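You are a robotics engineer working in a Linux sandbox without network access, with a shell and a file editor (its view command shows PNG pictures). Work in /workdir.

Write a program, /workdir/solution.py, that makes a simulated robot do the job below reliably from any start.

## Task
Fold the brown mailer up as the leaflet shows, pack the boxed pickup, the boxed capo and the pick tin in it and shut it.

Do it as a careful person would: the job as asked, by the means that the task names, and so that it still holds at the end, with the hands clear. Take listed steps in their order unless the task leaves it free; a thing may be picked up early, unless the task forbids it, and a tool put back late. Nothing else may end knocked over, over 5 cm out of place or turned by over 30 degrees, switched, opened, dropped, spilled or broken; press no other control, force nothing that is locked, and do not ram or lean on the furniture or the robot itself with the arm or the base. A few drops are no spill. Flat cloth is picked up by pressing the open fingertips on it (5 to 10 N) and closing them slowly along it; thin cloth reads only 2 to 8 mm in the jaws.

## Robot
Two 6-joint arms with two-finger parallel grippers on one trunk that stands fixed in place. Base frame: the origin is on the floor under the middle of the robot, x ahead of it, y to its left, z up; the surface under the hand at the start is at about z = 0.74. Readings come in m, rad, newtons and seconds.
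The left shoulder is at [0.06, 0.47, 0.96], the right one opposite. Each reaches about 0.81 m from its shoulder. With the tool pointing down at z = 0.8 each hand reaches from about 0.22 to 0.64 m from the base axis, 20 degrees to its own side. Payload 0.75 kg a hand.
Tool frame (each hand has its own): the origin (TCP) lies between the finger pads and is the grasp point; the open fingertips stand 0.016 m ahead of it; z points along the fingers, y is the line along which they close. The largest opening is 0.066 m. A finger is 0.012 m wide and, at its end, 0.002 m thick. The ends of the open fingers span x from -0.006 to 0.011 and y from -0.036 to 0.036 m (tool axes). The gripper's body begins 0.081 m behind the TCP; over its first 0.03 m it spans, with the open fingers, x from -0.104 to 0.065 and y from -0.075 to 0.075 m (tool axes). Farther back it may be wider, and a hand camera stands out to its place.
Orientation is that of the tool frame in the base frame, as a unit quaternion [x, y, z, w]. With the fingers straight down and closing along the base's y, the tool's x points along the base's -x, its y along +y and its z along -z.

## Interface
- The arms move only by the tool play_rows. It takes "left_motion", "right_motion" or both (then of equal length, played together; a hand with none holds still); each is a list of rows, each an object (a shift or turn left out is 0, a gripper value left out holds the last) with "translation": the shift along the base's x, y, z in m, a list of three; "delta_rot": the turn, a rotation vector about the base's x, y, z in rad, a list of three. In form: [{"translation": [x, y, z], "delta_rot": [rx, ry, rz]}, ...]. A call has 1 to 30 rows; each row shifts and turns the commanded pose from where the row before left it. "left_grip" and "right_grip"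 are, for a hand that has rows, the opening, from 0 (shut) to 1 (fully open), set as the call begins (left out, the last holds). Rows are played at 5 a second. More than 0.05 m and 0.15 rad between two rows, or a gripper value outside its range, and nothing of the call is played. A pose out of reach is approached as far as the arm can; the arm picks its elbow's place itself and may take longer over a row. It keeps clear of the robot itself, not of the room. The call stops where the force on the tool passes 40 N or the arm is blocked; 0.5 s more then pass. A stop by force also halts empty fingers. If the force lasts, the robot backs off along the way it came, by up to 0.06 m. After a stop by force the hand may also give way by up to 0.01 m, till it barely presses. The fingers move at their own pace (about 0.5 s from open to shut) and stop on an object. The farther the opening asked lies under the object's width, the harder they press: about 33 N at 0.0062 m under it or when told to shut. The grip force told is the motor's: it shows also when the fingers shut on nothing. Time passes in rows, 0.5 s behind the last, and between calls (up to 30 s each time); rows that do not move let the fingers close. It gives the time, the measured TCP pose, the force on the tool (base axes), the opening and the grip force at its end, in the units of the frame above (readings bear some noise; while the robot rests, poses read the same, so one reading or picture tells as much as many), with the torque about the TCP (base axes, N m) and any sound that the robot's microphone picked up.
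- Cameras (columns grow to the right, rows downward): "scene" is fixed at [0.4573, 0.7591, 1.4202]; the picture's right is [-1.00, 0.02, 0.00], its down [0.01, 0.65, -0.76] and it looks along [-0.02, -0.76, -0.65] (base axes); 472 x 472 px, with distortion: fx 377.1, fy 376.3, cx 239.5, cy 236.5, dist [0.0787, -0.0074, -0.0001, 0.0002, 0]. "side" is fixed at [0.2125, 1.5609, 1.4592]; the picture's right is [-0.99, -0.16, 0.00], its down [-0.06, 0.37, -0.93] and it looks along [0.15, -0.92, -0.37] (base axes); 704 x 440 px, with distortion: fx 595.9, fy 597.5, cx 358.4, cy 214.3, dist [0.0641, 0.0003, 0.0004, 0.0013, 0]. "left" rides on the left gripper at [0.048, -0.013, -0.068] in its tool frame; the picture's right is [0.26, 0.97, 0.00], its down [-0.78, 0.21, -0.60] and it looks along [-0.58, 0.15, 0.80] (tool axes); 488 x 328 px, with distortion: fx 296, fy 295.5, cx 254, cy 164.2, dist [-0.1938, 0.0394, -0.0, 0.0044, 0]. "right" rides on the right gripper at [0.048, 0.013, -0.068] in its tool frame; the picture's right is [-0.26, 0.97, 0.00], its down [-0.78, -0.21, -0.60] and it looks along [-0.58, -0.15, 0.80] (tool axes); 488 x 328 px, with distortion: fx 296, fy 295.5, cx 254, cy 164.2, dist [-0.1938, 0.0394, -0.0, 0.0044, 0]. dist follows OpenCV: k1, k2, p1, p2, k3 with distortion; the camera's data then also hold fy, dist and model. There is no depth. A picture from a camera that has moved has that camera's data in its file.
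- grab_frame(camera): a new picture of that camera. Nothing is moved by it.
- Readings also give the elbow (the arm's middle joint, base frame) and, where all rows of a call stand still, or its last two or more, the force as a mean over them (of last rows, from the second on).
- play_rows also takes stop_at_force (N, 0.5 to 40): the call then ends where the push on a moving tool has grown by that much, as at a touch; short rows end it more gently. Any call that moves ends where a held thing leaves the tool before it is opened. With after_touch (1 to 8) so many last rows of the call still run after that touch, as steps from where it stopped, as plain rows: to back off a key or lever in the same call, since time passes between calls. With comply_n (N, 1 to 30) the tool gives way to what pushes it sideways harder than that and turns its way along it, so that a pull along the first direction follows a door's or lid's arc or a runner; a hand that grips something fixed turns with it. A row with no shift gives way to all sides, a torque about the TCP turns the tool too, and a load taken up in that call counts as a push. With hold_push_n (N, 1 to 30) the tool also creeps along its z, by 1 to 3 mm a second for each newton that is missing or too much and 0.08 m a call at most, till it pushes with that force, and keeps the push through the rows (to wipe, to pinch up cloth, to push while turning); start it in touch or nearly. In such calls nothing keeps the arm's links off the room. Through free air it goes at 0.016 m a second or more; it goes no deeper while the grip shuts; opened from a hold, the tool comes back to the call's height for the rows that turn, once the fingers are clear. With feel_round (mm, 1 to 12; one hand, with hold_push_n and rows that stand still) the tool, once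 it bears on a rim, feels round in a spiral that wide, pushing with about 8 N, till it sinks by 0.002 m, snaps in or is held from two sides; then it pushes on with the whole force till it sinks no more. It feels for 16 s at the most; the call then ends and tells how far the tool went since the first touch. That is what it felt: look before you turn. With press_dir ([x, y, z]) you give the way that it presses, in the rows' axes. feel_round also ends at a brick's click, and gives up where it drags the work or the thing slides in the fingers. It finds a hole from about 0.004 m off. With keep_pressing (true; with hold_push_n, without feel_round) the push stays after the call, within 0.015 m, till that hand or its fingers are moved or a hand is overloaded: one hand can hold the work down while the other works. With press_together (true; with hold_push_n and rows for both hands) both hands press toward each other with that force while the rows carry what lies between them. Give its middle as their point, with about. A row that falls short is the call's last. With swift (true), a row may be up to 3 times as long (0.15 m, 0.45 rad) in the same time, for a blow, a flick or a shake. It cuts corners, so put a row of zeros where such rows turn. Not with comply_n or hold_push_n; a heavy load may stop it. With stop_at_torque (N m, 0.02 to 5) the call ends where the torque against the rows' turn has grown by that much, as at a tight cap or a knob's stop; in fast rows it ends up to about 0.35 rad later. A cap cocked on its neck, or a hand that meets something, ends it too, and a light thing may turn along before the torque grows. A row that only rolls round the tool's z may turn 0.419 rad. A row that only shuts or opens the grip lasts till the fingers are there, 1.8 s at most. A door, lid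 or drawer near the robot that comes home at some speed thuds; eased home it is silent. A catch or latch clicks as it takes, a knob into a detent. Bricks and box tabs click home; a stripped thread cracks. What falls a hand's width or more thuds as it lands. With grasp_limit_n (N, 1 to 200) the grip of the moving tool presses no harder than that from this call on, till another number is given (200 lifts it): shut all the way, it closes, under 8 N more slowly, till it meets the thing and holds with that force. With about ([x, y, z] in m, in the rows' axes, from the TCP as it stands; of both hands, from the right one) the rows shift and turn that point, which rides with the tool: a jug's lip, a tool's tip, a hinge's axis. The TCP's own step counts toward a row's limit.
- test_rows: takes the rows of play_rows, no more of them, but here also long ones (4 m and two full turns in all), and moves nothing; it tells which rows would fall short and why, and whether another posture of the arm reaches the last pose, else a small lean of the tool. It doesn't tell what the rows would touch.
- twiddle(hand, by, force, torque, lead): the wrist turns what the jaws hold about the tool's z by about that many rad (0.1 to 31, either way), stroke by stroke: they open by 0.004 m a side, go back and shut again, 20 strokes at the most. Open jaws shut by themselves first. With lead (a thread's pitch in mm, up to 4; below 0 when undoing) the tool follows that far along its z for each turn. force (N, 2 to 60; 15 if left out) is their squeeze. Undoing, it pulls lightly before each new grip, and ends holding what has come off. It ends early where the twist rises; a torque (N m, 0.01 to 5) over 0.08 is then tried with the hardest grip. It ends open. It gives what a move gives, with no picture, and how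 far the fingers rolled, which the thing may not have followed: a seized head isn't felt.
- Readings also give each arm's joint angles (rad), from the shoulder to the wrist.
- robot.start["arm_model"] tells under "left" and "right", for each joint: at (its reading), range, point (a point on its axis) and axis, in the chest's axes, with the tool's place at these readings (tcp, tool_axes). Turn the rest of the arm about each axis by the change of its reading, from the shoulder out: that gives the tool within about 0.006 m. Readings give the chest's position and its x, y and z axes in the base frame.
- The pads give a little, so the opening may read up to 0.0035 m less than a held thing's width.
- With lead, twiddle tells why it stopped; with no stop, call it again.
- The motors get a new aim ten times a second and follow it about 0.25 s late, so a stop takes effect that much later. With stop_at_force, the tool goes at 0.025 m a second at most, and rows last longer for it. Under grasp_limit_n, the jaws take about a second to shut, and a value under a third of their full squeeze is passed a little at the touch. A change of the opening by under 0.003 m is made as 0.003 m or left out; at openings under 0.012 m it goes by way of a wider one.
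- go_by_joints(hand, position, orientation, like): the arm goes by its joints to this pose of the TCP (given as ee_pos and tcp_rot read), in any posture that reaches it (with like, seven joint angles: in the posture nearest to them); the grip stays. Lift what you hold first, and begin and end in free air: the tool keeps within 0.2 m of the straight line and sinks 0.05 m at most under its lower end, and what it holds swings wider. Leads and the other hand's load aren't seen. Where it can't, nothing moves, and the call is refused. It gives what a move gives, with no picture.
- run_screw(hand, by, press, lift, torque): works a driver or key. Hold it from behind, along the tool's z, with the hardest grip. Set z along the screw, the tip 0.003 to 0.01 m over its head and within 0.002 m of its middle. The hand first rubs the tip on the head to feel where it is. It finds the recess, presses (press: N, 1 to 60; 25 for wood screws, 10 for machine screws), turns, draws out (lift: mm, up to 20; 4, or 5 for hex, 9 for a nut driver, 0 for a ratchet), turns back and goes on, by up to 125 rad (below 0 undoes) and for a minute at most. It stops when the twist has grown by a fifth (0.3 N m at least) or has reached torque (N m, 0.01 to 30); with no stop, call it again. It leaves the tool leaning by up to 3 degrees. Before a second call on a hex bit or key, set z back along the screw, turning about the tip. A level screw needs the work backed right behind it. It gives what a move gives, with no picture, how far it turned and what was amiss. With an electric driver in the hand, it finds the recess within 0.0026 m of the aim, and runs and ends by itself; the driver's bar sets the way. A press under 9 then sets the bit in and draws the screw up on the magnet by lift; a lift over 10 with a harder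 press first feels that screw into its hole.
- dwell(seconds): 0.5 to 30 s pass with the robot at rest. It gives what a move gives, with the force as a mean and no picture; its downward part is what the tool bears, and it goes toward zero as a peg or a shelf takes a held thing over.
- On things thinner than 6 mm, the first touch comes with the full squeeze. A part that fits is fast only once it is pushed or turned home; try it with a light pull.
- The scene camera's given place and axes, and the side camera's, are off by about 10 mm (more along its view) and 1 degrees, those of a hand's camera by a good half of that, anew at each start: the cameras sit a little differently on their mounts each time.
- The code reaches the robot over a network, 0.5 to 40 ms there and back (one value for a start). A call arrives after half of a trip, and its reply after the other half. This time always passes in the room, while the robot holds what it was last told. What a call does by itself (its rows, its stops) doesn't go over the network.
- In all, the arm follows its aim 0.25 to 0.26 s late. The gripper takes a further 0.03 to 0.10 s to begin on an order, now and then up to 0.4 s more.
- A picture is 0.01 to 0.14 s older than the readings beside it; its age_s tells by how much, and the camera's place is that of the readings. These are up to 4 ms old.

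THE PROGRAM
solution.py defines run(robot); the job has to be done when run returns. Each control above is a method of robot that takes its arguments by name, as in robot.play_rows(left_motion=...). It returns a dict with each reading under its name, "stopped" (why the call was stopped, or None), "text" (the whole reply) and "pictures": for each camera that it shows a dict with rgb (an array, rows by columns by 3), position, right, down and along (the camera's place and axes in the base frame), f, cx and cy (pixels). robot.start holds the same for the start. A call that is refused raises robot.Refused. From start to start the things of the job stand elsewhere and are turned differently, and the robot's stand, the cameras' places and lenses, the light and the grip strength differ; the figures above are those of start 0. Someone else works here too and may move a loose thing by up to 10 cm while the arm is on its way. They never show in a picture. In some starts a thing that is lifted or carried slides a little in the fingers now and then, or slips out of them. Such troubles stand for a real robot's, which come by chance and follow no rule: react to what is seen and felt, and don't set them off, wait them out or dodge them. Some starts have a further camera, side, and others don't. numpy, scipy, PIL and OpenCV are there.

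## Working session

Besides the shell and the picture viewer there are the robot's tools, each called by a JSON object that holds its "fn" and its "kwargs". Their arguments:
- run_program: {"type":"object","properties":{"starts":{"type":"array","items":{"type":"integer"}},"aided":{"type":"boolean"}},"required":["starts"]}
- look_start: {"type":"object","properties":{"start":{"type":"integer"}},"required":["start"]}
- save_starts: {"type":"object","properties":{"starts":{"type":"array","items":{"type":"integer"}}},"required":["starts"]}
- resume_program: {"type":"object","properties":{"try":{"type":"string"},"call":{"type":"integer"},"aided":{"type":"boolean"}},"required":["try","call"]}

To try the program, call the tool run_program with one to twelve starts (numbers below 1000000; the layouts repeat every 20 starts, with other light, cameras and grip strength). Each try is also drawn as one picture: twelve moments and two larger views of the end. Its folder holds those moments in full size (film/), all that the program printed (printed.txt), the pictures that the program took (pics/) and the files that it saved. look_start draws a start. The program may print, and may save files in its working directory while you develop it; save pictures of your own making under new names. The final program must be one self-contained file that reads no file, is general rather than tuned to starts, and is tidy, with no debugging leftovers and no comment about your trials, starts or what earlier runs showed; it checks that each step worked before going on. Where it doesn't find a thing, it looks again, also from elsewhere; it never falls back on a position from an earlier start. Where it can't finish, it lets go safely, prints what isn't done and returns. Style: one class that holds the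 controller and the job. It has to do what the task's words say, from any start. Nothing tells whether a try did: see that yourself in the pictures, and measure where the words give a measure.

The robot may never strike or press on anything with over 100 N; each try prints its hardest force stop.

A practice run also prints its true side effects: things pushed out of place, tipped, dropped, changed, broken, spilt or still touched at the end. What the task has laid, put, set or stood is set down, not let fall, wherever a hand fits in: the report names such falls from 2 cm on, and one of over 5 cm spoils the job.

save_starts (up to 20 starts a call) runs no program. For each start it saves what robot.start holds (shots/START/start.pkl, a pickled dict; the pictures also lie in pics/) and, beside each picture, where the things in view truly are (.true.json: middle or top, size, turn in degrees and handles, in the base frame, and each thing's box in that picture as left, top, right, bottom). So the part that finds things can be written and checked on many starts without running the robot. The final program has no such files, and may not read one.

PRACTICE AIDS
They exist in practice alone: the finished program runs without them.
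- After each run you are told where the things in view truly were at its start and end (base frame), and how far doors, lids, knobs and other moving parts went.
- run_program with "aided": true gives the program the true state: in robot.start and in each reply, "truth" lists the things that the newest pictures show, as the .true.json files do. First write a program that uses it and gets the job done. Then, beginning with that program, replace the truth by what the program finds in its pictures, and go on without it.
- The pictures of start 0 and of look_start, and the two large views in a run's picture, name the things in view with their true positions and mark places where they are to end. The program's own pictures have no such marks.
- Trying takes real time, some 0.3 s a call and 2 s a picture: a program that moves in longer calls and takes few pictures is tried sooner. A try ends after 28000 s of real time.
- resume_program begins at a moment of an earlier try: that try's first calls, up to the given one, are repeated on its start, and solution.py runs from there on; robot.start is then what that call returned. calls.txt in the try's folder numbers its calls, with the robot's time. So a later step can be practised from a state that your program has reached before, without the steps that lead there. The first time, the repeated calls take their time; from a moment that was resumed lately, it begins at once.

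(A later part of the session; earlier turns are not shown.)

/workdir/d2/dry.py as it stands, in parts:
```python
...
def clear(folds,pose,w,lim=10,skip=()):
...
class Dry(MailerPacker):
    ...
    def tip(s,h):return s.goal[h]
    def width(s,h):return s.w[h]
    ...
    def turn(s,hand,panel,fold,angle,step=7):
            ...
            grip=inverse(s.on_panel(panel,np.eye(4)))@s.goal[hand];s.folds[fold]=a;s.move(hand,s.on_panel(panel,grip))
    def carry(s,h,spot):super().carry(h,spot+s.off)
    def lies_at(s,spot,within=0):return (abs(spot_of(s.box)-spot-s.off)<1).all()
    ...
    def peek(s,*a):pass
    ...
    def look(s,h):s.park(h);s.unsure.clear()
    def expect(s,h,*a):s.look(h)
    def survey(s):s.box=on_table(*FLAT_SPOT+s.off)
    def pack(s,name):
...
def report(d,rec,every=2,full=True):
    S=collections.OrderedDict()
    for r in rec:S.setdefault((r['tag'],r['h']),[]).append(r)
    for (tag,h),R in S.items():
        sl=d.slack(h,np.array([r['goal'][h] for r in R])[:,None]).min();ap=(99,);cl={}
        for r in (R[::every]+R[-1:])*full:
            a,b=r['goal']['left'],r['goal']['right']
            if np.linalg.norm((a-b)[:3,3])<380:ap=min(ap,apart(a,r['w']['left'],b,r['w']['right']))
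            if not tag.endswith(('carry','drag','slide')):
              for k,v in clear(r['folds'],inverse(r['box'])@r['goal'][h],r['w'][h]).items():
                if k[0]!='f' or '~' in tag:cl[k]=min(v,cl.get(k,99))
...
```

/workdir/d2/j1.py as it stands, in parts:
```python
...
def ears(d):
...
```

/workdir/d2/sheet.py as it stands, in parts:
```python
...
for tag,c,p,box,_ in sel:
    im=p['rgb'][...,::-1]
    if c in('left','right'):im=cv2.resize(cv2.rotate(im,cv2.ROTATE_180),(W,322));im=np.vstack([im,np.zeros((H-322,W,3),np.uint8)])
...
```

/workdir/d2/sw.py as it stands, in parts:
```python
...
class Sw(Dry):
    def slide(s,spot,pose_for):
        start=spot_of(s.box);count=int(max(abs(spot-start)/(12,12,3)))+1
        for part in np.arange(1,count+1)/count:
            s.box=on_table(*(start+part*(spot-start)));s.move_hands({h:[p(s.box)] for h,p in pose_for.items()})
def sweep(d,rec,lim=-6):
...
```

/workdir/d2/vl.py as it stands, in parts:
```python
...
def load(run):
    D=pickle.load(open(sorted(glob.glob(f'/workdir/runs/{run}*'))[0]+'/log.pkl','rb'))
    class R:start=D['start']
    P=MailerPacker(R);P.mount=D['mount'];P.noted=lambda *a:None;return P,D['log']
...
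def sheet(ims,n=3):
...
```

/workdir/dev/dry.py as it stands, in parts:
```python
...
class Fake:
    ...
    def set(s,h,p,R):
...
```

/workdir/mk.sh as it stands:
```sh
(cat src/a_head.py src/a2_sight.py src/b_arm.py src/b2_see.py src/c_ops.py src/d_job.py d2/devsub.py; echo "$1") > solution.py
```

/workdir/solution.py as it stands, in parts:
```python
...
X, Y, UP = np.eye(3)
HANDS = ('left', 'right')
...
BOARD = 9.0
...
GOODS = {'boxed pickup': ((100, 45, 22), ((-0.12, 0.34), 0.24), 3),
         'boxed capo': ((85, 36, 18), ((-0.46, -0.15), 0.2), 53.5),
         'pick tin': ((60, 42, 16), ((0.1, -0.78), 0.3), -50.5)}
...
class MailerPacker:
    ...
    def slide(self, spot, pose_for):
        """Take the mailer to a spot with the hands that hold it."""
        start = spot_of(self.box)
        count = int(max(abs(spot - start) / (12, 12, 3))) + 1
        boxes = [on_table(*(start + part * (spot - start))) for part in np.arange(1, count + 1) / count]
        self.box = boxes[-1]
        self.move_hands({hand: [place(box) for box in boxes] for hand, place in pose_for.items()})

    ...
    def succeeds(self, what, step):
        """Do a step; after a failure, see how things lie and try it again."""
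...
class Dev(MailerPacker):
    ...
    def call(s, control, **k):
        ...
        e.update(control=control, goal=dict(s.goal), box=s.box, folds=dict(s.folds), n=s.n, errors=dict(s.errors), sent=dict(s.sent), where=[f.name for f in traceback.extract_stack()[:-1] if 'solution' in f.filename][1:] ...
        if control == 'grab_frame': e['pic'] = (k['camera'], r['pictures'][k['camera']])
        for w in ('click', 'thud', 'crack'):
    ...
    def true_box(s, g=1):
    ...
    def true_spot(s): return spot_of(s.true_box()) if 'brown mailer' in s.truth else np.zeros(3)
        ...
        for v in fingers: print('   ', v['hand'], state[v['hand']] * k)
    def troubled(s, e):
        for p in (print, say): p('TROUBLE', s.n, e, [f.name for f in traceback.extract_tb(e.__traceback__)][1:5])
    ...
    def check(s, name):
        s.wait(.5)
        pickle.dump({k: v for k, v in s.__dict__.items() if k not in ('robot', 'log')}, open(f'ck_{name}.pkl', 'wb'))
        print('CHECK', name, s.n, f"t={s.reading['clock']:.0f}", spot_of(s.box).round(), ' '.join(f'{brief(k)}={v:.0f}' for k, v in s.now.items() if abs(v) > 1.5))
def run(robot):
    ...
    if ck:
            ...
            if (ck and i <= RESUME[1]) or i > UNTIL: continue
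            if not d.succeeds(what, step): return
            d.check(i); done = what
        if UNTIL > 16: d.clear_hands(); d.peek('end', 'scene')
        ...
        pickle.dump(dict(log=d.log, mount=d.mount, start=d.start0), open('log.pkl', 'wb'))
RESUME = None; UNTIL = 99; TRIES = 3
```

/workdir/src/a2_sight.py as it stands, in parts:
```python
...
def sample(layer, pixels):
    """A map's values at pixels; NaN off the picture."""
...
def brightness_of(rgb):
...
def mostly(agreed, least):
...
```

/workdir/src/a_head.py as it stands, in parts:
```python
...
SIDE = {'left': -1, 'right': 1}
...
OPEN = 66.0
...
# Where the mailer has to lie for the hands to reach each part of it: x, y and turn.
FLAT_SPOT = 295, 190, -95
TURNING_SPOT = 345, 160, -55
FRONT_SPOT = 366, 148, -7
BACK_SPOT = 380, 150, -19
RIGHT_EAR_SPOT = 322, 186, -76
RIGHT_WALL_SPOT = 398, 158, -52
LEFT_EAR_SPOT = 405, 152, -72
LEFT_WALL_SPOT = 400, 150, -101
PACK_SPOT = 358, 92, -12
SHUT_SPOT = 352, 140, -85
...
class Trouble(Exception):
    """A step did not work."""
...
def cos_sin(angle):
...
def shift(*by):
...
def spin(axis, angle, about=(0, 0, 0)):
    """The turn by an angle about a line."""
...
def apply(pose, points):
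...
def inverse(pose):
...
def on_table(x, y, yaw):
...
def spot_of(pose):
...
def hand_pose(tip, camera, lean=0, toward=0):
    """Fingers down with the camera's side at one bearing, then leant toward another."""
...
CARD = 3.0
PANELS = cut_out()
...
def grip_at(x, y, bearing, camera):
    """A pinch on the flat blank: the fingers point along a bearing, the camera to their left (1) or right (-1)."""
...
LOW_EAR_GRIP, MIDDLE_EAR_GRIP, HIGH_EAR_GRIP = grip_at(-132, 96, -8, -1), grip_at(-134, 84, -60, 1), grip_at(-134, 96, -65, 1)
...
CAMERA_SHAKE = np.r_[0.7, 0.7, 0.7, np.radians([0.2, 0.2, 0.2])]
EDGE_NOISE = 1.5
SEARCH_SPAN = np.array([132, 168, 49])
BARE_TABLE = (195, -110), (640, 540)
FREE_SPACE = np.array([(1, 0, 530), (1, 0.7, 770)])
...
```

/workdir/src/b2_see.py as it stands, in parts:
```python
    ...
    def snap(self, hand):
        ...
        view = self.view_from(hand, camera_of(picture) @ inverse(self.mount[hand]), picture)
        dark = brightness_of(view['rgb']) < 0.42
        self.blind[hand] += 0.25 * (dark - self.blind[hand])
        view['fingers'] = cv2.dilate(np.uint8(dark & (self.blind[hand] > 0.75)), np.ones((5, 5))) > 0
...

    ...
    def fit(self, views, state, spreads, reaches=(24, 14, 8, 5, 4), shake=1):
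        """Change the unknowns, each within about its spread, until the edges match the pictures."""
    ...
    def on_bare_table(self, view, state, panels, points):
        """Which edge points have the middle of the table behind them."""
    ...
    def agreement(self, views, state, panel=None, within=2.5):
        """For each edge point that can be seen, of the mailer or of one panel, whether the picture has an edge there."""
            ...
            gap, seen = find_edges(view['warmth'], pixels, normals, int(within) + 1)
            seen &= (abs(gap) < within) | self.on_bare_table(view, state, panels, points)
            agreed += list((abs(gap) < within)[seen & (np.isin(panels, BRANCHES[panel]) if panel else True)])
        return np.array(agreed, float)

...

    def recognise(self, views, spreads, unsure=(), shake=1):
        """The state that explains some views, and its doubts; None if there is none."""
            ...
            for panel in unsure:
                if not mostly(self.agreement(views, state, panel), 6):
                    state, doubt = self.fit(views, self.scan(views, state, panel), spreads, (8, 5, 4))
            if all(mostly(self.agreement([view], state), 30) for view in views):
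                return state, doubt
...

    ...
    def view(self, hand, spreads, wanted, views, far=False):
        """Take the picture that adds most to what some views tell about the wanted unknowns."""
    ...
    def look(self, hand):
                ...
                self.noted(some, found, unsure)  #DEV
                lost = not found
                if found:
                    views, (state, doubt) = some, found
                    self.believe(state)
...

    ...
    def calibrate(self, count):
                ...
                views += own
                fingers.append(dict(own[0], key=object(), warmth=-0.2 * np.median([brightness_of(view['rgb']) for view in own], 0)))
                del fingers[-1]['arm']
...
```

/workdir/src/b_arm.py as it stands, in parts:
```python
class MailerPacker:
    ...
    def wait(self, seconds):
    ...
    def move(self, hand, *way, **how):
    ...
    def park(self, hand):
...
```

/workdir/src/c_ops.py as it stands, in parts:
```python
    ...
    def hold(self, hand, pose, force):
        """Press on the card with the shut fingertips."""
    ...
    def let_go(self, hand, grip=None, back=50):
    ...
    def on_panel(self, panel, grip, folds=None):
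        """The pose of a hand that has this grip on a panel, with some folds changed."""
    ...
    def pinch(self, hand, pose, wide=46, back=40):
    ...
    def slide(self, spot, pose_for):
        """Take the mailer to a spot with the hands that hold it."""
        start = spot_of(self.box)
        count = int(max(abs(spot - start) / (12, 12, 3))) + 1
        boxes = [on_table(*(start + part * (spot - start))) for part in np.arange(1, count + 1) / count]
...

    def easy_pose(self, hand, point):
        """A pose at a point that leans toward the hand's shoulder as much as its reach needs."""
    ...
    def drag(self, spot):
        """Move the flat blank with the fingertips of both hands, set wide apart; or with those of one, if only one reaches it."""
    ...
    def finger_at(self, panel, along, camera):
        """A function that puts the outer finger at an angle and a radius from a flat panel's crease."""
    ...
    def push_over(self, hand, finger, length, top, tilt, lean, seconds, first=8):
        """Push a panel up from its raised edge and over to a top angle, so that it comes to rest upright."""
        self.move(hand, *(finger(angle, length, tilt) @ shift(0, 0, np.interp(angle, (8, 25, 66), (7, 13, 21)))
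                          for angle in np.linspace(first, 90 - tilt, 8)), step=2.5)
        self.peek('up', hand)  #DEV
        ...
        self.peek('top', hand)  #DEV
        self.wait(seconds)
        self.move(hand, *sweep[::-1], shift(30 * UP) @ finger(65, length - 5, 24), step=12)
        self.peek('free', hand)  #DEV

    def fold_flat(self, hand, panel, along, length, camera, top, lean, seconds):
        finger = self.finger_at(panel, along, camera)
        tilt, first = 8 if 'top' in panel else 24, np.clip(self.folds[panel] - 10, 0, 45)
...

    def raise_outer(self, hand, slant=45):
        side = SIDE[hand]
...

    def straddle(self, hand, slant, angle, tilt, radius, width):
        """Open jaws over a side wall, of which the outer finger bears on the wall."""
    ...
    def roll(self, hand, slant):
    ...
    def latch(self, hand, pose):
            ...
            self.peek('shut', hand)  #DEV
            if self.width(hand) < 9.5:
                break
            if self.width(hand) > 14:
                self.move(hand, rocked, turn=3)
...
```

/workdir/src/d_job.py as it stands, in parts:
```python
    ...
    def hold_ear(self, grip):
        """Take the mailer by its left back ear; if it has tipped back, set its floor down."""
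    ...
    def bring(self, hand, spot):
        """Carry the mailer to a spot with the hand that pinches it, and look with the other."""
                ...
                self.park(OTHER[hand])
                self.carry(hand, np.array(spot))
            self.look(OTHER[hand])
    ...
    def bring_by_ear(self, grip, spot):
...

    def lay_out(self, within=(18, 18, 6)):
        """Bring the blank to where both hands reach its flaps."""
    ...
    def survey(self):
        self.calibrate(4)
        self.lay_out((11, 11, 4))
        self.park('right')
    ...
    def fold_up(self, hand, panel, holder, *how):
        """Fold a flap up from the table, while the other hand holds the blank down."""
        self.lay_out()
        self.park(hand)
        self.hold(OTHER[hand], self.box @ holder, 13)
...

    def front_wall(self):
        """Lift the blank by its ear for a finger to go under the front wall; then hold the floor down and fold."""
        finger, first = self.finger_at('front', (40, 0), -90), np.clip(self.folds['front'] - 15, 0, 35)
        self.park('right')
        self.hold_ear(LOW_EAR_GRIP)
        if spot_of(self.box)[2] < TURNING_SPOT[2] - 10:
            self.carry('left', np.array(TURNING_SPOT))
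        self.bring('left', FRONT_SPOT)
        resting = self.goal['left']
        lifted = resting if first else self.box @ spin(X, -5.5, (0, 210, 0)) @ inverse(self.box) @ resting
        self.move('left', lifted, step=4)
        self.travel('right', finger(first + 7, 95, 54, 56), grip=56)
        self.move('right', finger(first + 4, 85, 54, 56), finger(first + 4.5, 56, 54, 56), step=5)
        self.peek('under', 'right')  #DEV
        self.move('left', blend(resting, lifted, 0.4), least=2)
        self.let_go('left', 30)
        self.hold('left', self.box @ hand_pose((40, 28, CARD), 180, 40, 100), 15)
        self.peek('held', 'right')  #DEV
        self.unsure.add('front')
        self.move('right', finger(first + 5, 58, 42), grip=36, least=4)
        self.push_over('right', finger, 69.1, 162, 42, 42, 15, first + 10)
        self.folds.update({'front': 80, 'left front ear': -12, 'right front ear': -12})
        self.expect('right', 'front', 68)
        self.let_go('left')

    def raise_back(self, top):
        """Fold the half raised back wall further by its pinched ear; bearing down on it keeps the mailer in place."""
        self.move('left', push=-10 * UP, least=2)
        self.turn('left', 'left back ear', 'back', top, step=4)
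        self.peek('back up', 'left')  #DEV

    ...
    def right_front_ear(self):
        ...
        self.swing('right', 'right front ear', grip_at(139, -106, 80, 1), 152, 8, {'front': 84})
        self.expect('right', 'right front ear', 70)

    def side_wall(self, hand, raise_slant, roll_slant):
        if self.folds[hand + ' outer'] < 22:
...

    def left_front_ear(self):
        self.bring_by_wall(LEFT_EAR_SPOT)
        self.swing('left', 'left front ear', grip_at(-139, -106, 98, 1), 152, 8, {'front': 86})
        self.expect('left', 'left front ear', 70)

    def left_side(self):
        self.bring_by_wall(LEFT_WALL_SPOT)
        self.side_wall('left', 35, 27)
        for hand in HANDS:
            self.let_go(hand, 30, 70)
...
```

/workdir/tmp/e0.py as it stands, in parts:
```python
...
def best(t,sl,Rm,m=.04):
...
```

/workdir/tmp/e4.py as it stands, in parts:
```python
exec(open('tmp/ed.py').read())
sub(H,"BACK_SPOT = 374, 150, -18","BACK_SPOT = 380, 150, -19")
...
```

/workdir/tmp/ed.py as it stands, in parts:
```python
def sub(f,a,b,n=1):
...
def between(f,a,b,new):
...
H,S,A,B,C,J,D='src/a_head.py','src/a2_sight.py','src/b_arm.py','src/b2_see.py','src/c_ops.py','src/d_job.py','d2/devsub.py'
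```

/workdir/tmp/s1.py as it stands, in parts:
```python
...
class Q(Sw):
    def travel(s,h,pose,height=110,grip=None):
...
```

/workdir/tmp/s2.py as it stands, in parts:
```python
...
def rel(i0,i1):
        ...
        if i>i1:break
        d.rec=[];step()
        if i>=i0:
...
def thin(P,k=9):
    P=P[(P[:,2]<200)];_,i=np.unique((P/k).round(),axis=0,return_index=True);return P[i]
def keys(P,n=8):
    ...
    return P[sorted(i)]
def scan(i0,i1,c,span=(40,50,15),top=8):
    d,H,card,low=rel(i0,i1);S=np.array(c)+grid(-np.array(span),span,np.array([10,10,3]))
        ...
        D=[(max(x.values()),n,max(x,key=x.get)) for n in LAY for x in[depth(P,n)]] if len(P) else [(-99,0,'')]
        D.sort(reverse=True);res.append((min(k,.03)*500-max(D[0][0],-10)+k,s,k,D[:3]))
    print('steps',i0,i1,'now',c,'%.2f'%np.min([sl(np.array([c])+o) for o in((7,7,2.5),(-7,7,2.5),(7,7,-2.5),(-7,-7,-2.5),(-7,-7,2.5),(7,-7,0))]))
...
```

View /workdir/tmp/a.png

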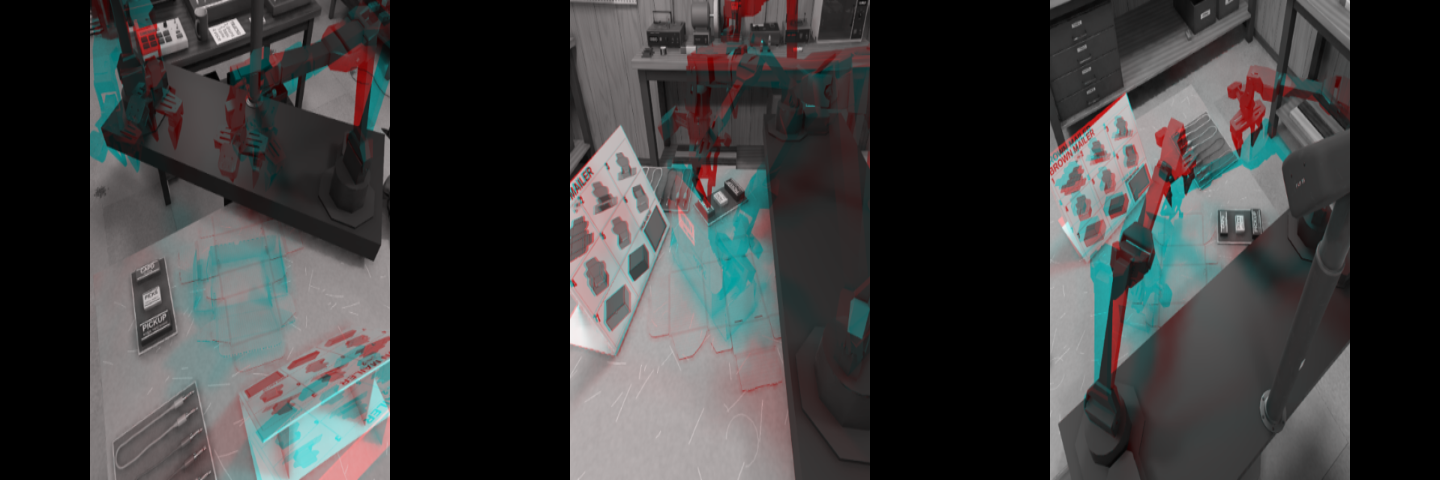

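```bash
cd /workdir; cat tmp/ed.py; cp -r src src_bak3; cat > tmp/e40.py <<'E'
exec(open('tmp/ed.py').read())
sub(C,"""finger(angle, length, tilt) @ shift(0, 0, np.interp(angle, (8, 25, 66), (7, 13, 21)))
""","""finger(angle, length, tilt) @ shift(0, 0, np.clip(0.6 * length * cos_sin(angle)[1] / cos_sin(tilt)[0], 7, 21))
""")
between(C,"    def raise_outer(","    def straddle(",'''    def raise_outer(self, hand, slant):
        """Crease an outer wall by drawing its hooked inner wall inward."""
        side, panels = SIDE[hand], (hand + ' outer', hand + ' top')
        grip = grip_at(216 * side, 8, 90 + 90 * side, side) @ spin(Y, -slant)

        def poses(start, end):
            return [self.on_panel(hand + ' inner', grip, dict(zip(panels, angles))) for angles in np.linspace(start, end, 10)]

        way = poses([self.folds[panel] for panel in panels], (74, 36))
        self.pinch(hand, way[0])
        self.unsure |= set(panels)
        self.move(hand, *way[1:], push=-1.5 * side * self.box[:3, 0])
        self.peek('raised', hand)  #DEV
        self.wait(5)
        self.move(hand, *poses((74, 36), (42, 70))[1:], push=(0, 0, 0))
        self.let_go(hand, 40)
        self.folds.update(zip(panels, (36, 80)))

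''')
sub(C,"""            if self.width(hand) < 9.5:
                break
""","""            if self.width(hand) < 5:
                raise Trouble('the side wall is not in the jaws')
            if self.width(hand) < 9.5:
                break
""")
sub(C,"""        self.wait(seconds)
        self.turn(hand, panel, panel, rest)
""","""        self.wait(seconds)
        if self.width(hand) < 0.8 or np.linalg.norm((self.tip(hand) - self.goal[hand])[:3, 3]) > 20:
            raise Trouble(f'the {panel} did not fold')
        self.turn(hand, panel, panel, rest)
        self.unsure.discard(panel)
""")
sub(C,"""    def easy_pose(""","""    def pitch(self, angle, about):
        \"\"\"Tip the blank by its pinched ear, about a line across it.\"\"\"
        self.move('left', self.box @ spin(X, angle, (0, about, 0)) @ inverse(self.box) @ self.goal['left'], step=4, least=2)

    def easy_pose(""")
between(J,"    def lay_out(","    def survey(",'''    def lay_out(self, spot, within):
        """Bring the blank to where both hands reach its flaps."""
        for _ in range(6):
            if self.lies_at(spot, within):
                return
            if self.folds['left back ear'] > 60:
                self.hold_ear(LOW_EAR_GRIP)
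                self.bring('left', spot)
                self.let_go('left', 30)
            else:
                self.drag(np.array(spot))
            self.park('right')
            self.look('left')
        if not self.lies_at(spot, (18, 18, 6)):
            raise Trouble('the blank does not slide')

''')
sub(J,"self.lay_out((11, 11, 4))","self.lay_out(FLAT_SPOT, (11, 11, 4))")
sub(J,"        self.lay_out()\n","        self.lay_out(HOOK_SPOT if 'top' in panel else FLAT_SPOT, (15, 15, 5))\n")
between(J,"    def front_wall(","    def raise_back(",'''    def front_wall(self):
        """Lift the blank by its ear for a finger to go under the front wall; then hold the floor down and fold."""
        finger, first = self.finger_at('front', (40, 0), -90), np.clip(self.folds['front'], 0, 45)
        self.park('right')
        self.hold_ear(LOW_EAR_GRIP)
        if spot_of(self.box)[2] < TURNING_SPOT[2] - 10:
            self.pitch(7, -131)
            self.carry('left', TURNING_SPOT)
            self.carry('left', FRONT_SPOT)
            self.pitch(-7, -131)
            self.peek('turned', 'left')  #DEV
        self.bring('left', FRONT_SPOT)
        self.pitch(-6.5, 210)
        under = finger(first + 6, 55, 45, OPEN)
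        self.travel('right', under @ shift(0, 0, -45), grip=OPEN)
        self.move('right', under, step=5)
        self.peek('under', 'right')  #DEV
        self.pitch(3.5, 210)
        self.let_go('left', 30)
        self.hold('left', self.box @ hand_pose((40, 28, CARD + 3), 180, 40, 100), 15)
        self.peek('held', 'right')  #DEV
        self.unsure.add('front')
        self.box = self.box @ shift(0, 3, 0)
        self.move('right', finger(first + 18, 69.1, 42) @ shift(0, 0, 17), grip=36, least=4)
        self.push_over('right', finger, 69.1, 162, 42, 42, 15, first + 20)
        self.folds.update({'front': 80, 'left front ear': -12, 'right front ear': -12})
        self.expect('right', 'front', 68)
        self.let_go('left')

''')
sub(C,"        start = spot_of(self.box)\n","        start, spot = spot_of(self.box), np.array(spot)\n")
sub(J,"self.carry(hand, np.array(spot))","self.carry(hand, spot)")
sub(J,"self.drag(np.array(spot))","self.drag(spot)")
sub(J,"        self.expect('right', 'right front ear', 70)\n","")
sub(J,"        self.expect('left', 'left front ear', 70)\n","")
between(J,"    def side_wall(","    def left_front_ear(",'''    def crease_outer(self, hand, slant):
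        if self.folds[hand + ' outer'] < 22:
            self.raise_outer(hand, slant)
            self.expect(hand, hand + ' outer', 22)

    def right_side(self):
        """Roll the right wall over both ears. The lid leans back a little at first, or its wing would bar the inner wall."""
        self.bring_by_ear(MIDDLE_EAR_GRIP, RIGHT_WALL_SPOT)
        if 'left' in self.pinching:
            self.let_go('left', 30)
            self.unsure |= {'floor', 'back'}
            self.look('right')
        self.hold_ear(HIGH_EAR_GRIP)
        self.raise_back(86)
        self.expect('right', 'back', 74)
        self.turn('left', 'left back ear', 'back', 85)
        self.crease_outer('right', 45)
        self.raise_back(91)
        self.roll('right', 35)
        self.folds['back'] = 90
        self.unsure.discard('back')
        self.let_go('left', 30, 80)

''')
sub(J,"        self.side_wall('left', 35, 27)\n","        self.crease_outer('left', 35)\n        self.roll('left', 27)\n")
sub(H,"FLAT_SPOT = 295, 190, -95\nTURNING_SPOT = 345, 160, -55","FLAT_SPOT = 277, 210, -106\nHOOK_SPOT = 293, 228, -93\nTURNING_SPOT = 345, 205, -52")
# vision
between(B,"    def scan(","    def recognise(",'''    def scan(self, views, state, panels):
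        """The state with the angles for some folds that suit the pictures best."""
        ranges = [np.arange(-3.0, GREATEST_FOLDS.get(panel.split()[-1], 115), 4.5) for panel in panels]
        states = [{**state, **dict(zip(panels, np.transpose([angles])))} for angles in itertools.product(*ranges)]
        return max(states, key=lambda state: (self.agreement(views, state, within=4) - 0.5).sum())

''')
sub(B,"""                if not mostly(self.agreement(views, state, panel), 6):
                    state, doubt = self.fit(views, self.scan(views, state, panel), spreads, (8, 5, 4))
""","""                agreed = self.agreement(views, state, panel)
                if len(agreed) > 5 and not mostly(agreed, 5):
                    chain = [panel] + [child for child in unsure if PANELS[child][0] == panel][:1]
                    state, doubt = self.fit(views, self.scan(views, state, chain), spreads, (8, 5, 4))
""")
sub(B,"""            seen &= (abs(gap) < within) | self.on_bare_table(view, state, panels, points)
""","""            lit = sample(view['brightness'], pixels + 6 * normals) > 0.3
            seen &= (abs(gap) < within) | (lit & self.on_bare_table(view, state, panels, points))
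""")
sub(B,"""        dark = brightness_of(view['rgb']) < 0.42
""","""        view['brightness'] = brightness_of(view['rgb'])
        dark = view['brightness'] < 0.42
""")
sub(B,"np.median([brightness_of(view['rgb']) for view in own], 0)","np.median([view['brightness'] for view in own], 0)")
sub(B,"""                lost = not found
                if found:
""","""                lost = not found
                if found and (len(some) > len(views) or len(views) < 2 or not self.lies_at(found[0]['spot'], (15, 15, 5))):
""")
sub(H,"EDGE_NOISE = 1.5\n","EDGE_NOISE = 1.5\nGREATEST_FOLDS = {'floor': 55, 'outer': 50, 'back': 94, 'lid': 94}\n")
E
python3 tmp/e40.py; sed -i 's/def carry(s,h,spot):super().carry(h,spot+s.off)/def carry(s,h,spot):super().carry(h,np.array(spot)+s.off)/; s/def survey(s):s.box=on_table(\*FLAT_SPOT+s.off)/def survey(s):s.box=on_table(*FLAT_SPOT+s.off)/' d2/dry.py; python3 d2/dry.py; python3 d2/sw.py | cut -c1-200
```

```text
def sub(f,a,b,n=1):
    s=open(f).read();assert a in s,(f,a);open(f,'w').write(s.replace(a,b) if n==0 else s.replace(a,b,n))
def between(f,a,b,new):
    s=open(f).read();i=s.index(a);j=s.index(b,i) if b else len(s);open(f,'w').write(s[:i]+new+s[j:])
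H,S,A,B,C,J,D='src/a_head.py','src/a2_sight.py','src/b_arm.py','src/b2_see.py','src/c_ops.py','src/d_job.py','d2/devsub.py'
back_wall/travel~ r   f-:F=10
right_side/roll r   house:T=8 cam:F=3 house:L=8 house:RW=9 rail:RI=0
left_front_ear/bring_by_wall/bring r   cam:F=0 house:L=0 house:T=0 cam:RFE=0 house:RW=0
left_front_ear/swing l slack -0.04  
left_side/bring_by_wall/bring r   house:L=0 house:T=0 cam:RFE=0 cam:F=0 house:RW=0
left_side/roll l slack 0.01  house:T=8 house:L=8 house:LW=8 rail:LI=0
left_side/let_go l   house:L=8 house:LW=8
left_side/let_go r   cam:F=2 cam:RFE=4 cam:RO=1 cam:RT=6 cam:RI=6
tuck_flap/bring_by_wall/bring r   rail:L=0 house:T=0 house:L=0 house:RW=0
tuck_flap/steady/hold_front~ r   f+:F=9
wing/fold_wing/travel~ l   f-:LW=10
wing/fold_wing l   rail:LW=0
wing/fold_wing/travel~ r   f+:RW=10
wing/fold_wing r   rail:RW=0
calls 637
right_hook card ymin -22 2:L-3
right_hook/fold_up/fold_flat r ymin -51 3:B-6
front_wall card ymin 0 2:L55 4:B-5 7:L13 9:L19 12:L-4 15:L11 19:L29
front_wall r ymin -120 4:P3
back_wall card ymin 21 2:L29
right_front_ear card ymin -5 4:B3
right_side card ymin -17 3:B-1 4:B7
bring_by_wall card ymin -4 4:B-1
tuck_flap card ymin -4 4:B2
```

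```bash
cd /workdir; cat > tmp/s3.py <<'E'
import sys;sys.path.insert(0,'/workdir/tmp')
from s2 import *
scan(5,5,FRONT_SPOT,top=4);scan(6,6,BACK_SPOT,top=5);scan(7,7,RIGHT_EAR_SPOT,top=4);scan(8,8,RIGHT_WALL_SPOT,top=4);scan(9,9,LEFT_EAR_SPOT,top=4);scan(10,10,LEFT_WALL_SPOT,top=4);scan(11,13,PACK_SPOT,top=4);scan(14,17,SHUT_SPOT,top=4)
E
python3 - <<'E'
s=open('/workdir/tmp/s2.py').read()
s=s.replace("        D.sort(reverse=True)","        Q=apply(on_table(*s),card);Q=Q[(Q[:,2]>768)&(Q[:,2]<836)];D.append((180-Q[:,0].min() if len(Q) else -99,0,'plat'))\n        D.sort(reverse=True)")
open('/workdir/tmp/s2.py','w').write(s)
E
time python3 tmp/s3.py
```

```text
steps 5 5 now (366, 148, -7) 0.05
   [366. 148.  -7.] 0.05 4:P-11 0:plat-11 2:L-15
   [366. 148. -10.] 0.08 2:L-7 4:P-9 0:plat-9
   [366. 138.  -4.] 0.06 4:P-6 0:plat-13 3:C-18
   [356. 138.  -1.] 0.06 0:plat-6 4:P-7 3:C-22
steps 6 6 now (380, 150, -19) 0.02
   [410. 130. -25.] 0.16 7:L-13 4:P-19 12:L-24
   [410. 140. -25.] 0.16 7:L-15 12:L-26 4:P-28
   [410. 150. -25.] 0.16 7:L-16 12:L-28 4:P-37
   [410. 120. -22.] 0.15 4:P-12 7:L-13 12:L-23
   [410. 130. -22.] 0.15 7:L-14 4:P-21 12:L-25
steps 7 7 now (322, 186, -76) 0.06
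   [312. 176. -73.] 0.06 0:plat-10 4:B-13 3:B-33
   [322. 176. -79.] 0.06 4:B-10 3:B-29 0:plat-34
   [322. 176. -76.] 0.06 4:B-11 0:plat-27 3:B-32
   [322. 176. -73.] 0.06 4:B-12 0:plat-20 3:B-31
steps 8 8 now (398, 158, -52) 0.05
   [438. 108. -61.] 0.20 4:B-12 7:C-12 3:B-13
   [438. 108. -58.] 0.17 10:B-14 4:B-15 3:B-17
   [438. 118. -61.] 0.17 4:P-16 3:B-16 7:C-18
   [428. 128. -61.] 0.16 4:P-15 3:B-16 7:C-17
steps 9 9 now (405, 152, -72) -0.07
   [445. 102. -60.] 0.17 4:B-10 10:B-10 3:B-16
   [445. 102. -57.] 0.16 4:B-13 10:B-14 3:B-20
   [445. 112. -60.] 0.15 10:B-17 4:B-19 3:B-21
   [445. 112. -57.] 0.14 10:B-18 4:B-22 3:B-24
steps 10 10 now (400, 150, -101) -0.04
   [ 440.  110. -104.] 0.08 4:B-16 3:B-16 10:B-24
   [ 430.  110. -107.] 0.08 3:B-13 4:B-14 10:B-22
   [ 420.  110. -107.] 0.08 3:B-10 4:B-12 10:B-19
   [ 430.  110. -104.] 0.06 4:B-13 3:B-15 10:B-23
steps 11 13 now (358, 92, -12) 0.06
   [348.  82.  -9.] 0.12 4:B-13 3:B-17 7:B-30
   [358.  82. -12.] 0.12 4:B-12 3:B-13 10:B-24
   [348.  92. -15.] 0.11 4:B-16 3:B-17 7:B-33
   [368.  82. -15.] 0.10 3:B-12 4:B-12 10:B-20
steps 14 17 now (352, 140, -85) 0.01
   [392. 120. -94.] 0.19 4:B-16 3:B-21 10:B-36
   [392. 130. -94.] 0.18 4:B-22 3:B-30 7:B-43
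   [392. 130. -91.] 0.17 4:B-21 3:B-31 10:B-46
   [392. 140. -91.] 0.17 4:B-29 3:B-39 7:B-54
real	0m16.897s
user	0m16.868s
sys	0m0.212s
```

```bash
cd /workdir; sed -i 's/^        d.rec=\[\];step()$/        d.rec=[];c0=apply(inverse(d.box),d.card_points());step();cards+=[c0]*(i>=i0)/; s/P=P\[(P\[:,2\]<200)\];/P=P[P[:,2]<260];/' tmp/s2.py; sed -i 's/top=4/top=5/g' tmp/s3.py; python3 tmp/s3.py
```

```text
steps 5 5 now (366, 148, -7) 0.05
   [366. 148.  -7.] 0.05 4:P-11 0:plat-11 2:L-15
   [366. 148. -10.] 0.08 2:L-7 4:P-9 0:plat-9
   [366. 138.  -4.] 0.06 4:P-6 3:B-12 0:plat-13
   [356. 138.  -1.] 0.06 0:plat-6 4:B-7 3:B-16
   [366. 138.  -7.] 0.09 4:P-4 3:B-10 0:plat-11
steps 6 6 now (380, 150, -19) 0.02
   [390. 130.  -4.] 0.05 4:P-11 2:L-13 3:C-15
   [390. 120.  -7.] 0.07 3:C-9 2:L-11 4:P-14
   [390. 110.  -7.] 0.07 3:C-8 4:P-10 11:C-15
   [390. 110. -10.] 0.07 4:P-7 2:L-9 3:C-15
   [390. 140.  -4.] 0.05 2:L-7 4:P-15 3:C-25
steps 7 7 now (322, 186, -76) 0.06
   [322. 176. -79.] 0.06 4:B-10 3:B-29 0:plat-31
   [322. 176. -76.] 0.06 4:B-11 0:plat-24 3:B-32
   [322. 176. -73.] 0.06 4:B-12 0:plat-17 3:B-31
   [322. 176. -70.] 0.06 0:plat-11 4:B-12 3:B-28
   [322. 186. -79.] 0.06 4:B-18 0:plat-31 3:B-38
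steps 8 8 now (398, 158, -52) 0.05
   [408. 148. -52.] 0.08 4:B-12 16:B-13 10:B-19
   [398. 148. -49.] 0.05 4:B-14 16:B-16 10:B-20
   [418. 148. -52.] 0.04 16:B-11 4:B-16 7:L-23
   [418. 148. -55.] 0.07 4:B-10 16:B-10 10:B-21
   [428. 138. -52.] 0.03 7:L-12 4:B-12 16:B-14
steps 9 9 now (405, 152, -72) -0.07
   [445. 102. -60.] 0.17 4:B-10 10:B-10 3:B-16
   [445. 102. -57.] 0.16 4:B-13 10:B-14 3:B-20
   [445. 112. -60.] 0.15 10:B-17 4:B-19 3:B-21
   [445. 112. -57.] 0.14 10:B-18 4:B-22 3:B-23
   [435. 112. -60.] 0.12 3:B-14 4:B-15 10:B-20
steps 10 10 now (400, 150, -101) -0.04
   [ 440.  110. -104.] 0.08 4:B-16 3:B-16 10:B-24
   [ 430.  110. -107.] 0.08 3:B-13 4:B-14 10:B-22
   [ 420.  110. -107.] 0.08 3:B-10 4:B-12 10:B-19
   [ 430.  110. -104.] 0.06 4:B-13 3:B-15 10:B-23
   [ 410.  120. -107.] 0.06 3:B-18 4:B-18 10:B-29
steps 11 13 now (358, 92, -12) 0.06
   [348.  82.  -9.] 0.12 4:B-13 3:B-17 7:B-30
   [358.  82. -12.] 0.12 4:B-12 3:B-13 10:B-24
   [348.  92. -15.] 0.11 4:B-16 3:B-17 7:B-33
   [368.  82. -15.] 0.10 3:B-12 4:B-12 10:B-20
   [348.  92. -12.] 0.10 4:B-19 3:B-20 7:B-33
steps 14 17 now (352, 140, -85) 0.01
   [392. 120. -94.] 0.19 4:B-16 3:B-21 10:B-36
   [392. 130. -94.] 0.18 4:B-22 3:B-30 7:B-43
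   [392. 130. -91.] 0.17 4:B-21 3:B-31 10:B-46
   [392. 140. -91.] 0.17 4:B-29 3:B-39 7:B-54
   [382. 120. -94.] 0.17 4:B-15 3:B-21 7:B-35
```

```bash
cd /workdir; python3 - <<'E'
exec(open('tmp/ed.py').read())
between(H,"FRONT_SPOT =","DRAG_POINTS","""FRONT_SPOT = 366, 146, -8
BACK_SPOT = 390, 126, -7
RIGHT_EAR_SPOT = 322, 180, -76
RIGHT_WALL_SPOT = 406, 150, -52
LEFT_EAR_SPOT = 440, 110, -60
LEFT_WALL_SPOT = 430, 114, -105
PACK_SPOT = 354, 86, -12
SHUT_SPOT = 388, 128, -92
""")
E
sed -i "s/if not tag.endswith(('carry','drag','slide')):/if not tag.endswith(('carry','drag','slide','bring')):/" d2/dry.py; python3 d2/dry.py; python3 d2/sw.py | cut -c1-200; for o in "8 8 3" "-8 -8 -3" "8 -8 -3" "-8 8 3"; do echo "== $o"; python3 d2/dry.py 0 17 $o; done
```

```text
back_wall/travel~ r   f-:F=10
right_side/roll r   house:T=8 cam:F=3 house:L=8 house:RW=9 rail:RI=0
left_side/roll l   house:T=8 house:L=8 house:LW=8 rail:LI=0
left_side/let_go l   house:L=8 house:LW=8
left_side/let_go r   cam:F=2 cam:RFE=4 cam:RO=1 cam:RT=6 cam:RI=6
tuck_flap/steady/hold_front~ r   f+:F=9
wing/fold_wing/travel~ l   f-:LW=10
wing/fold_wing l   rail:LW=0
wing/fold_wing/travel~ r   f+:RW=10
wing/fold_wing r   rail:RW=0
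calls 637
right_hook card ymin -22 2:L-3
right_hook/fold_up/fold_flat r ymin -51 3:B-6
front_wall card ymin -1 2:L55 4:B-5 7:L13 9:L19 12:L-4 15:L11 19:L29
front_wall r ymin -124 4:P5
right_front_ear card ymin -14 3:B0 4:B7P-6
right_side card ymin -25 3:B8 4:B13P-1
left_side card ymin -44 3:B-2 4:B-3
bring_by_wall card ymin -41 3:B8 4:B15P1
tuck_flap card ymin -14 3:B1 4:B8P-4
== 8 8 3
calls 637
== -8 -8 -3
calls 637
== 8 -8 -3
calls 637
== -8 8 3
calls 637
```

```bash
cd /workdir; for r in 064_start104 065_start133 066_start133 067_start133 068_start133 068_start211 068_start202; do python3 - $r <<'E'
import sys,os,re,glob
r='/workdir/runs/'+sys.argv[1];t0=None;o=[]
f=r+'/out.txt' if os.path.exists(r+'/out.txt') else r+'/printed.txt'
for m in re.finditer(r'CHECK (\d+) (\d+) t=(\d+)',open(f).read()):
    t=os.path.getmtime(f'{r}/ck_{m[1]}.pkl');t0=t0 or t;o.append(f'{m[1]}:{m[3]}s/{t-t0:.0f}')
print(sys.argv[1],len(glob.glob(r[:17]+'*')),o)
E
done; ls -l --time-style=full-iso runs/068_start133 | head -20; head -c 1500 tmp/top.log; tail -30 runs/068_start133/calls.txt | cut -c1-120 | head -5
```

```text
064_start104 4 []
065_start133 4 ['0:256s/0', '1:398s/315', '2:507s/523', '3:637s/770', '4:733s/958', '5:836s/1152', '6:1044s/1574']
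066_start133 4 []
067_start133 6 ['0:292s/0', '1:397s/217', '2:499s/426', '3:779s/1051', '4:1070s/1755', '5:1243s/2039']
068_start133 6 ['0:253s/0', '1:351s/206', '2:460s/437', '3:554s/655', '4:656s/878', '5:747s/1082', '6:807s/1231', '7:884s/1417']
068_start211 6 ['0:226s/0', '1:327s/224', '2:421s/426', '3:550s/734', '4:649s/955', '5:735s/1156', '6:799s/1320']
068_start202 6 ['0:248s/0', '1:374s/279', '2:477s/501', '3:571s/718', '4:674s/948', '5:764s/1168', '6:827s/1330', '7:901s/1521', '8:1113s/2060']
total 96356
-rw-r--r-- 1 agent agent    14941 1970-01-01 00:00:00.000000000 +0000 calls.txt
-rw-r--r-- 1 agent agent  5138988 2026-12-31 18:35:34.085469264 +0000 ck_0.pkl
-rw-r--r-- 1 agent agent  5139102 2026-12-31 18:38:59.855756453 +0000 ck_1.pkl
-rw-r--r-- 1 agent agent  5139113 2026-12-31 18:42:51.452543323 +0000 ck_2.pkl
-rw-r--r-- 1 agent agent  5139116 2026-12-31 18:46:29.566356361 +0000 ck_3.pkl
-rw-r--r-- 1 agent agent  5139148 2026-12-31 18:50:11.850365736 +0000 ck_4.pkl
-rw-r--r-- 1 agent agent  5139089 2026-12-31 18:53:35.983992218 +0000 ck_5.pkl
-rw-r--r-- 1 agent agent  5139082 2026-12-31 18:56:05.379775834 +0000 ck_6.pkl
-rw-r--r-- 1 agent agent  5139094 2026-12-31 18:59:11.204104886 +0000 ck_7.pkl
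drwxr-xr-x 2 agent agent     4096 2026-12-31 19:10:39.874417532 +0000 film
-rw-r--r-- 1 agent agent  1039528 1970-01-01 00:00:00.000000000 +0000 film.png
-rw-r--r-- 1 agent agent 56368024 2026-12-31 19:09:37.398414897 +0000 log.pkl
-rw-r--r-- 1 agent agent     7448 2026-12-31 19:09:37.298414893 +0000 out.txt
drwxr-xr-x 2 agent agent    12288 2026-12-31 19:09:37.293145799 +0000 pics
-rw-r--r-- 1 agent agent      327 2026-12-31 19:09:37.298414893 +0000 printed.txt
-rw-r--r-- 1 agent agent    88440 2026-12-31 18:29:12.835360733 +0000 solution.py
16:50:23
%Cpu(s):  2.5 us,  0.0 sy,  0.0 ni, 97.5 id,  0.0 wa,  0.0 hi,  0.0 si,  0.0 st 
MiB Mem :   3984.7 total,   3570.2 free,    337.1 used,    302.5 buff/cache     
    1 root      10 -10   66008  14092  10196 S   0.0   0.3   2:00.13 process_a+
    2 root      20   0       0      0      0 S   0.0   0.0   0:00.01 kthreadd
    3 root      20   0       0      0      0 S   0.0   0.0   0:00.00 pool_work+
    4 root       0 -20       0      0      0 I   0.0   0.0   0:00.00 kworker/R+
16:51:23
%Cpu(s): 40.5 us, 11.9 sy,  0.0 ni, 47.6 id,  0.0 wa,  0.0 hi,  0.0 si,  0.0 st 
MiB Mem :   3984.7 total,   3340.4 free,    554.5 used,    314.6 buff/cache     
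11588 agent     20   0  432552 114420  57164 R 100.0   2.8   0:01.30 python3.13
    1 root      10 -10   71148  18020  10196 S   0.0   0.4   2:00.31 process_a+
    2 root      20   0       0      0      0 S   0.0   0.0   0:00.01 kthreadd
    3 root      20   0       0      0      0 S   0.0   0.0   0:00.00 pool_work+
16:52:24
%Cpu(s):  2.4 us,  2.4 sy,  0.0 ni, 95.1 id,  0.0 wa,  0.0 hi,  0.0 si,  0.0 st 
MiB Mem :   3984.7 total,   3133.7 free,    749.8 used,    326.0 buff/cache     
    1 root      10 -10   73692  20236  10196 S   5.0   0.5   2:00.67 process_a+
11625 agent     20   0  441988 123928  57568 S   5.0   3.0   0:04.04 python3.13
    2 root      20   0       0      0      0 S   0.0   0.0   0:00.01 kthreadd
    3 root      20   0       0      0      0 S   0.0   0.0   0:00.00 pool_work+
16:53:24
%Cpu(s): 48.7 us,  0.0 s665 1123.5 s grab_frame
666 1124.7 s play_rows
667 1126.1 s play_rows
668 1133.5 s play_rows
669 1135.7 s play_rows
```

```bash
cd /workdir; python3 - <<'E'
exec(open('tmp/ed.py').read())
sub(C,"""        boxes = [on_table(*(start + part * (spot - start))) for part in np.arange(1, count + 1) / count]
""","""        bow = Y * abs(spot - start)[2] / 4 * bool(self.folds['back'])
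        boxes = [on_table(*(start + part * (spot - start) + np.sin(np.pi * part) * bow)) for part in np.arange(1, count + 1) / count]
""")
sub(C,'''"""Take the mailer to a spot with the hands that hold it."""''','''"""Take the mailer to a spot with the hands that hold it; once it has walls, it keeps off the goods while it turns."""''')
sub('d2/sw.py',"s.box=on_table(*(start+part*(spot-start)));","s.box=on_table(*(start+part*(spot-start)+np.sin(np.pi*part)*Y*abs(spot-start)[2]/4*bool(s.folds['back'])));")
sub(D,"    def troubled(s, e):","""    def look(s, hand):
        unsure = set(s.unsure)
        try: super().look(hand); lost = False
        except Trouble as e:
            if not (HELP and s.truth and 'seen' in str(e)): raise
            lost = True; s.unsure.clear()
        if not s.truth: return
        now = dict(s.now)
        for h in HANDS:
            if s.folds[h + ' inner'] < 45: now[h + ' top'] = now.get(h + ' top', 0) + now.get(h + ' inner', 0); now[h + ' inner'] = 0
        now['floor'] = s.truth['brown mailer']['tilt'] if now.get('back', 0) > 20 else 0
        bad = {p: round(now[p]) for p in now if abs(now[p] - s.folds[p]) > (12 if p in unsure else 22) and not (p == 'floor' and now[p] < 12)}
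        if lost or bad or (now['floor'] < 3 and not s.lies_at(s.true_spot(), (8, 8, 3))):
            for p in (print, say): p('WRONG', s.n, lost, bad, {p: round(s.folds[p]) for p in bad}, (spot_of(s.box) - s.true_spot()).round())
            if HELP: s.box = s.true_box(); s.folds.update(bad)
    def find_good(s, name, last=None):
        try: found = super().find_good(name, last)
        except Trouble:
            if not (HELP and s.truth): raise
            found = None
        t = s.truth.get(name)
        if t:
            true = s.gauge @ shift(BOARD * UP) @ on_table(t['centre'][0] * 1000, t['centre'][1] * 1000, t['yaw'])
            if not found or np.linalg.norm((found[0] - true)[:2, 3]) > 10:
                for p in (print, say): p('WRONG', s.n, name, found and spot_of(found[0]) - spot_of(true))
                if HELP: found = true, GOODS[name][0]
        return found
    def troubled(s, e):""")
sub(D,"RESUME = None;","HELP = True; RESUME = None;")
sub(D,"e['pic'] = (k['camera'], r['pictures'][k['camera']])","e['pic'] = (k['camera'], dict(r['pictures'][k['camera']], rgb=cv2.imencode('.png', r['pictures'][k['camera']]['rgb'])[1]))")
sub(D,"if k not in ('robot', 'log')}","if k not in ('robot', 'log')}")
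sub('d2/vl.py',"    class R:start=D['start']","    for l in D['log']:\n        if 'pic' in l and l['pic'][1]['rgb'].ndim<3:l['pic'][1]['rgb']=cv2.imdecode(l['pic'][1]['rgb'],1)\n    class R:start=D['start']")
sub('d2/sheet.py',"    im=p['rgb'][...,::-1]","    im=(p['rgb'] if p['rgb'].ndim==3 else cv2.imdecode(p['rgb'],1))[...,::-1]")
sub(D,"            if not d.succeeds(what, step): return\n","            if not d.succeeds(what, step): break\n")
E
python3 d2/sw.py 7 17| cut -c1-200; for o in "0 0 0" "8 8 3" "-8 8 3"; do echo "== $o"; python3 d2/dry.py 0 17 $o; done; sh mk.sh; python3 -c "
import ast;ast.parse(open('/workdir/solution.py').read())"; df -h /workdir | tail -1; du -sh runs
```

```text
right_front_ear card ymin -4 4:B-2
right_side card ymin -25 3:B3 4:B8P-5
bring_by_wall card ymin -29 4:B-5
== 0 0 0
calls 637
== 8 8 3
calls 637
== -8 8 3
calls 637
/dev/vda        252G  4.4G   77G   6% /
2.9G	runs
```

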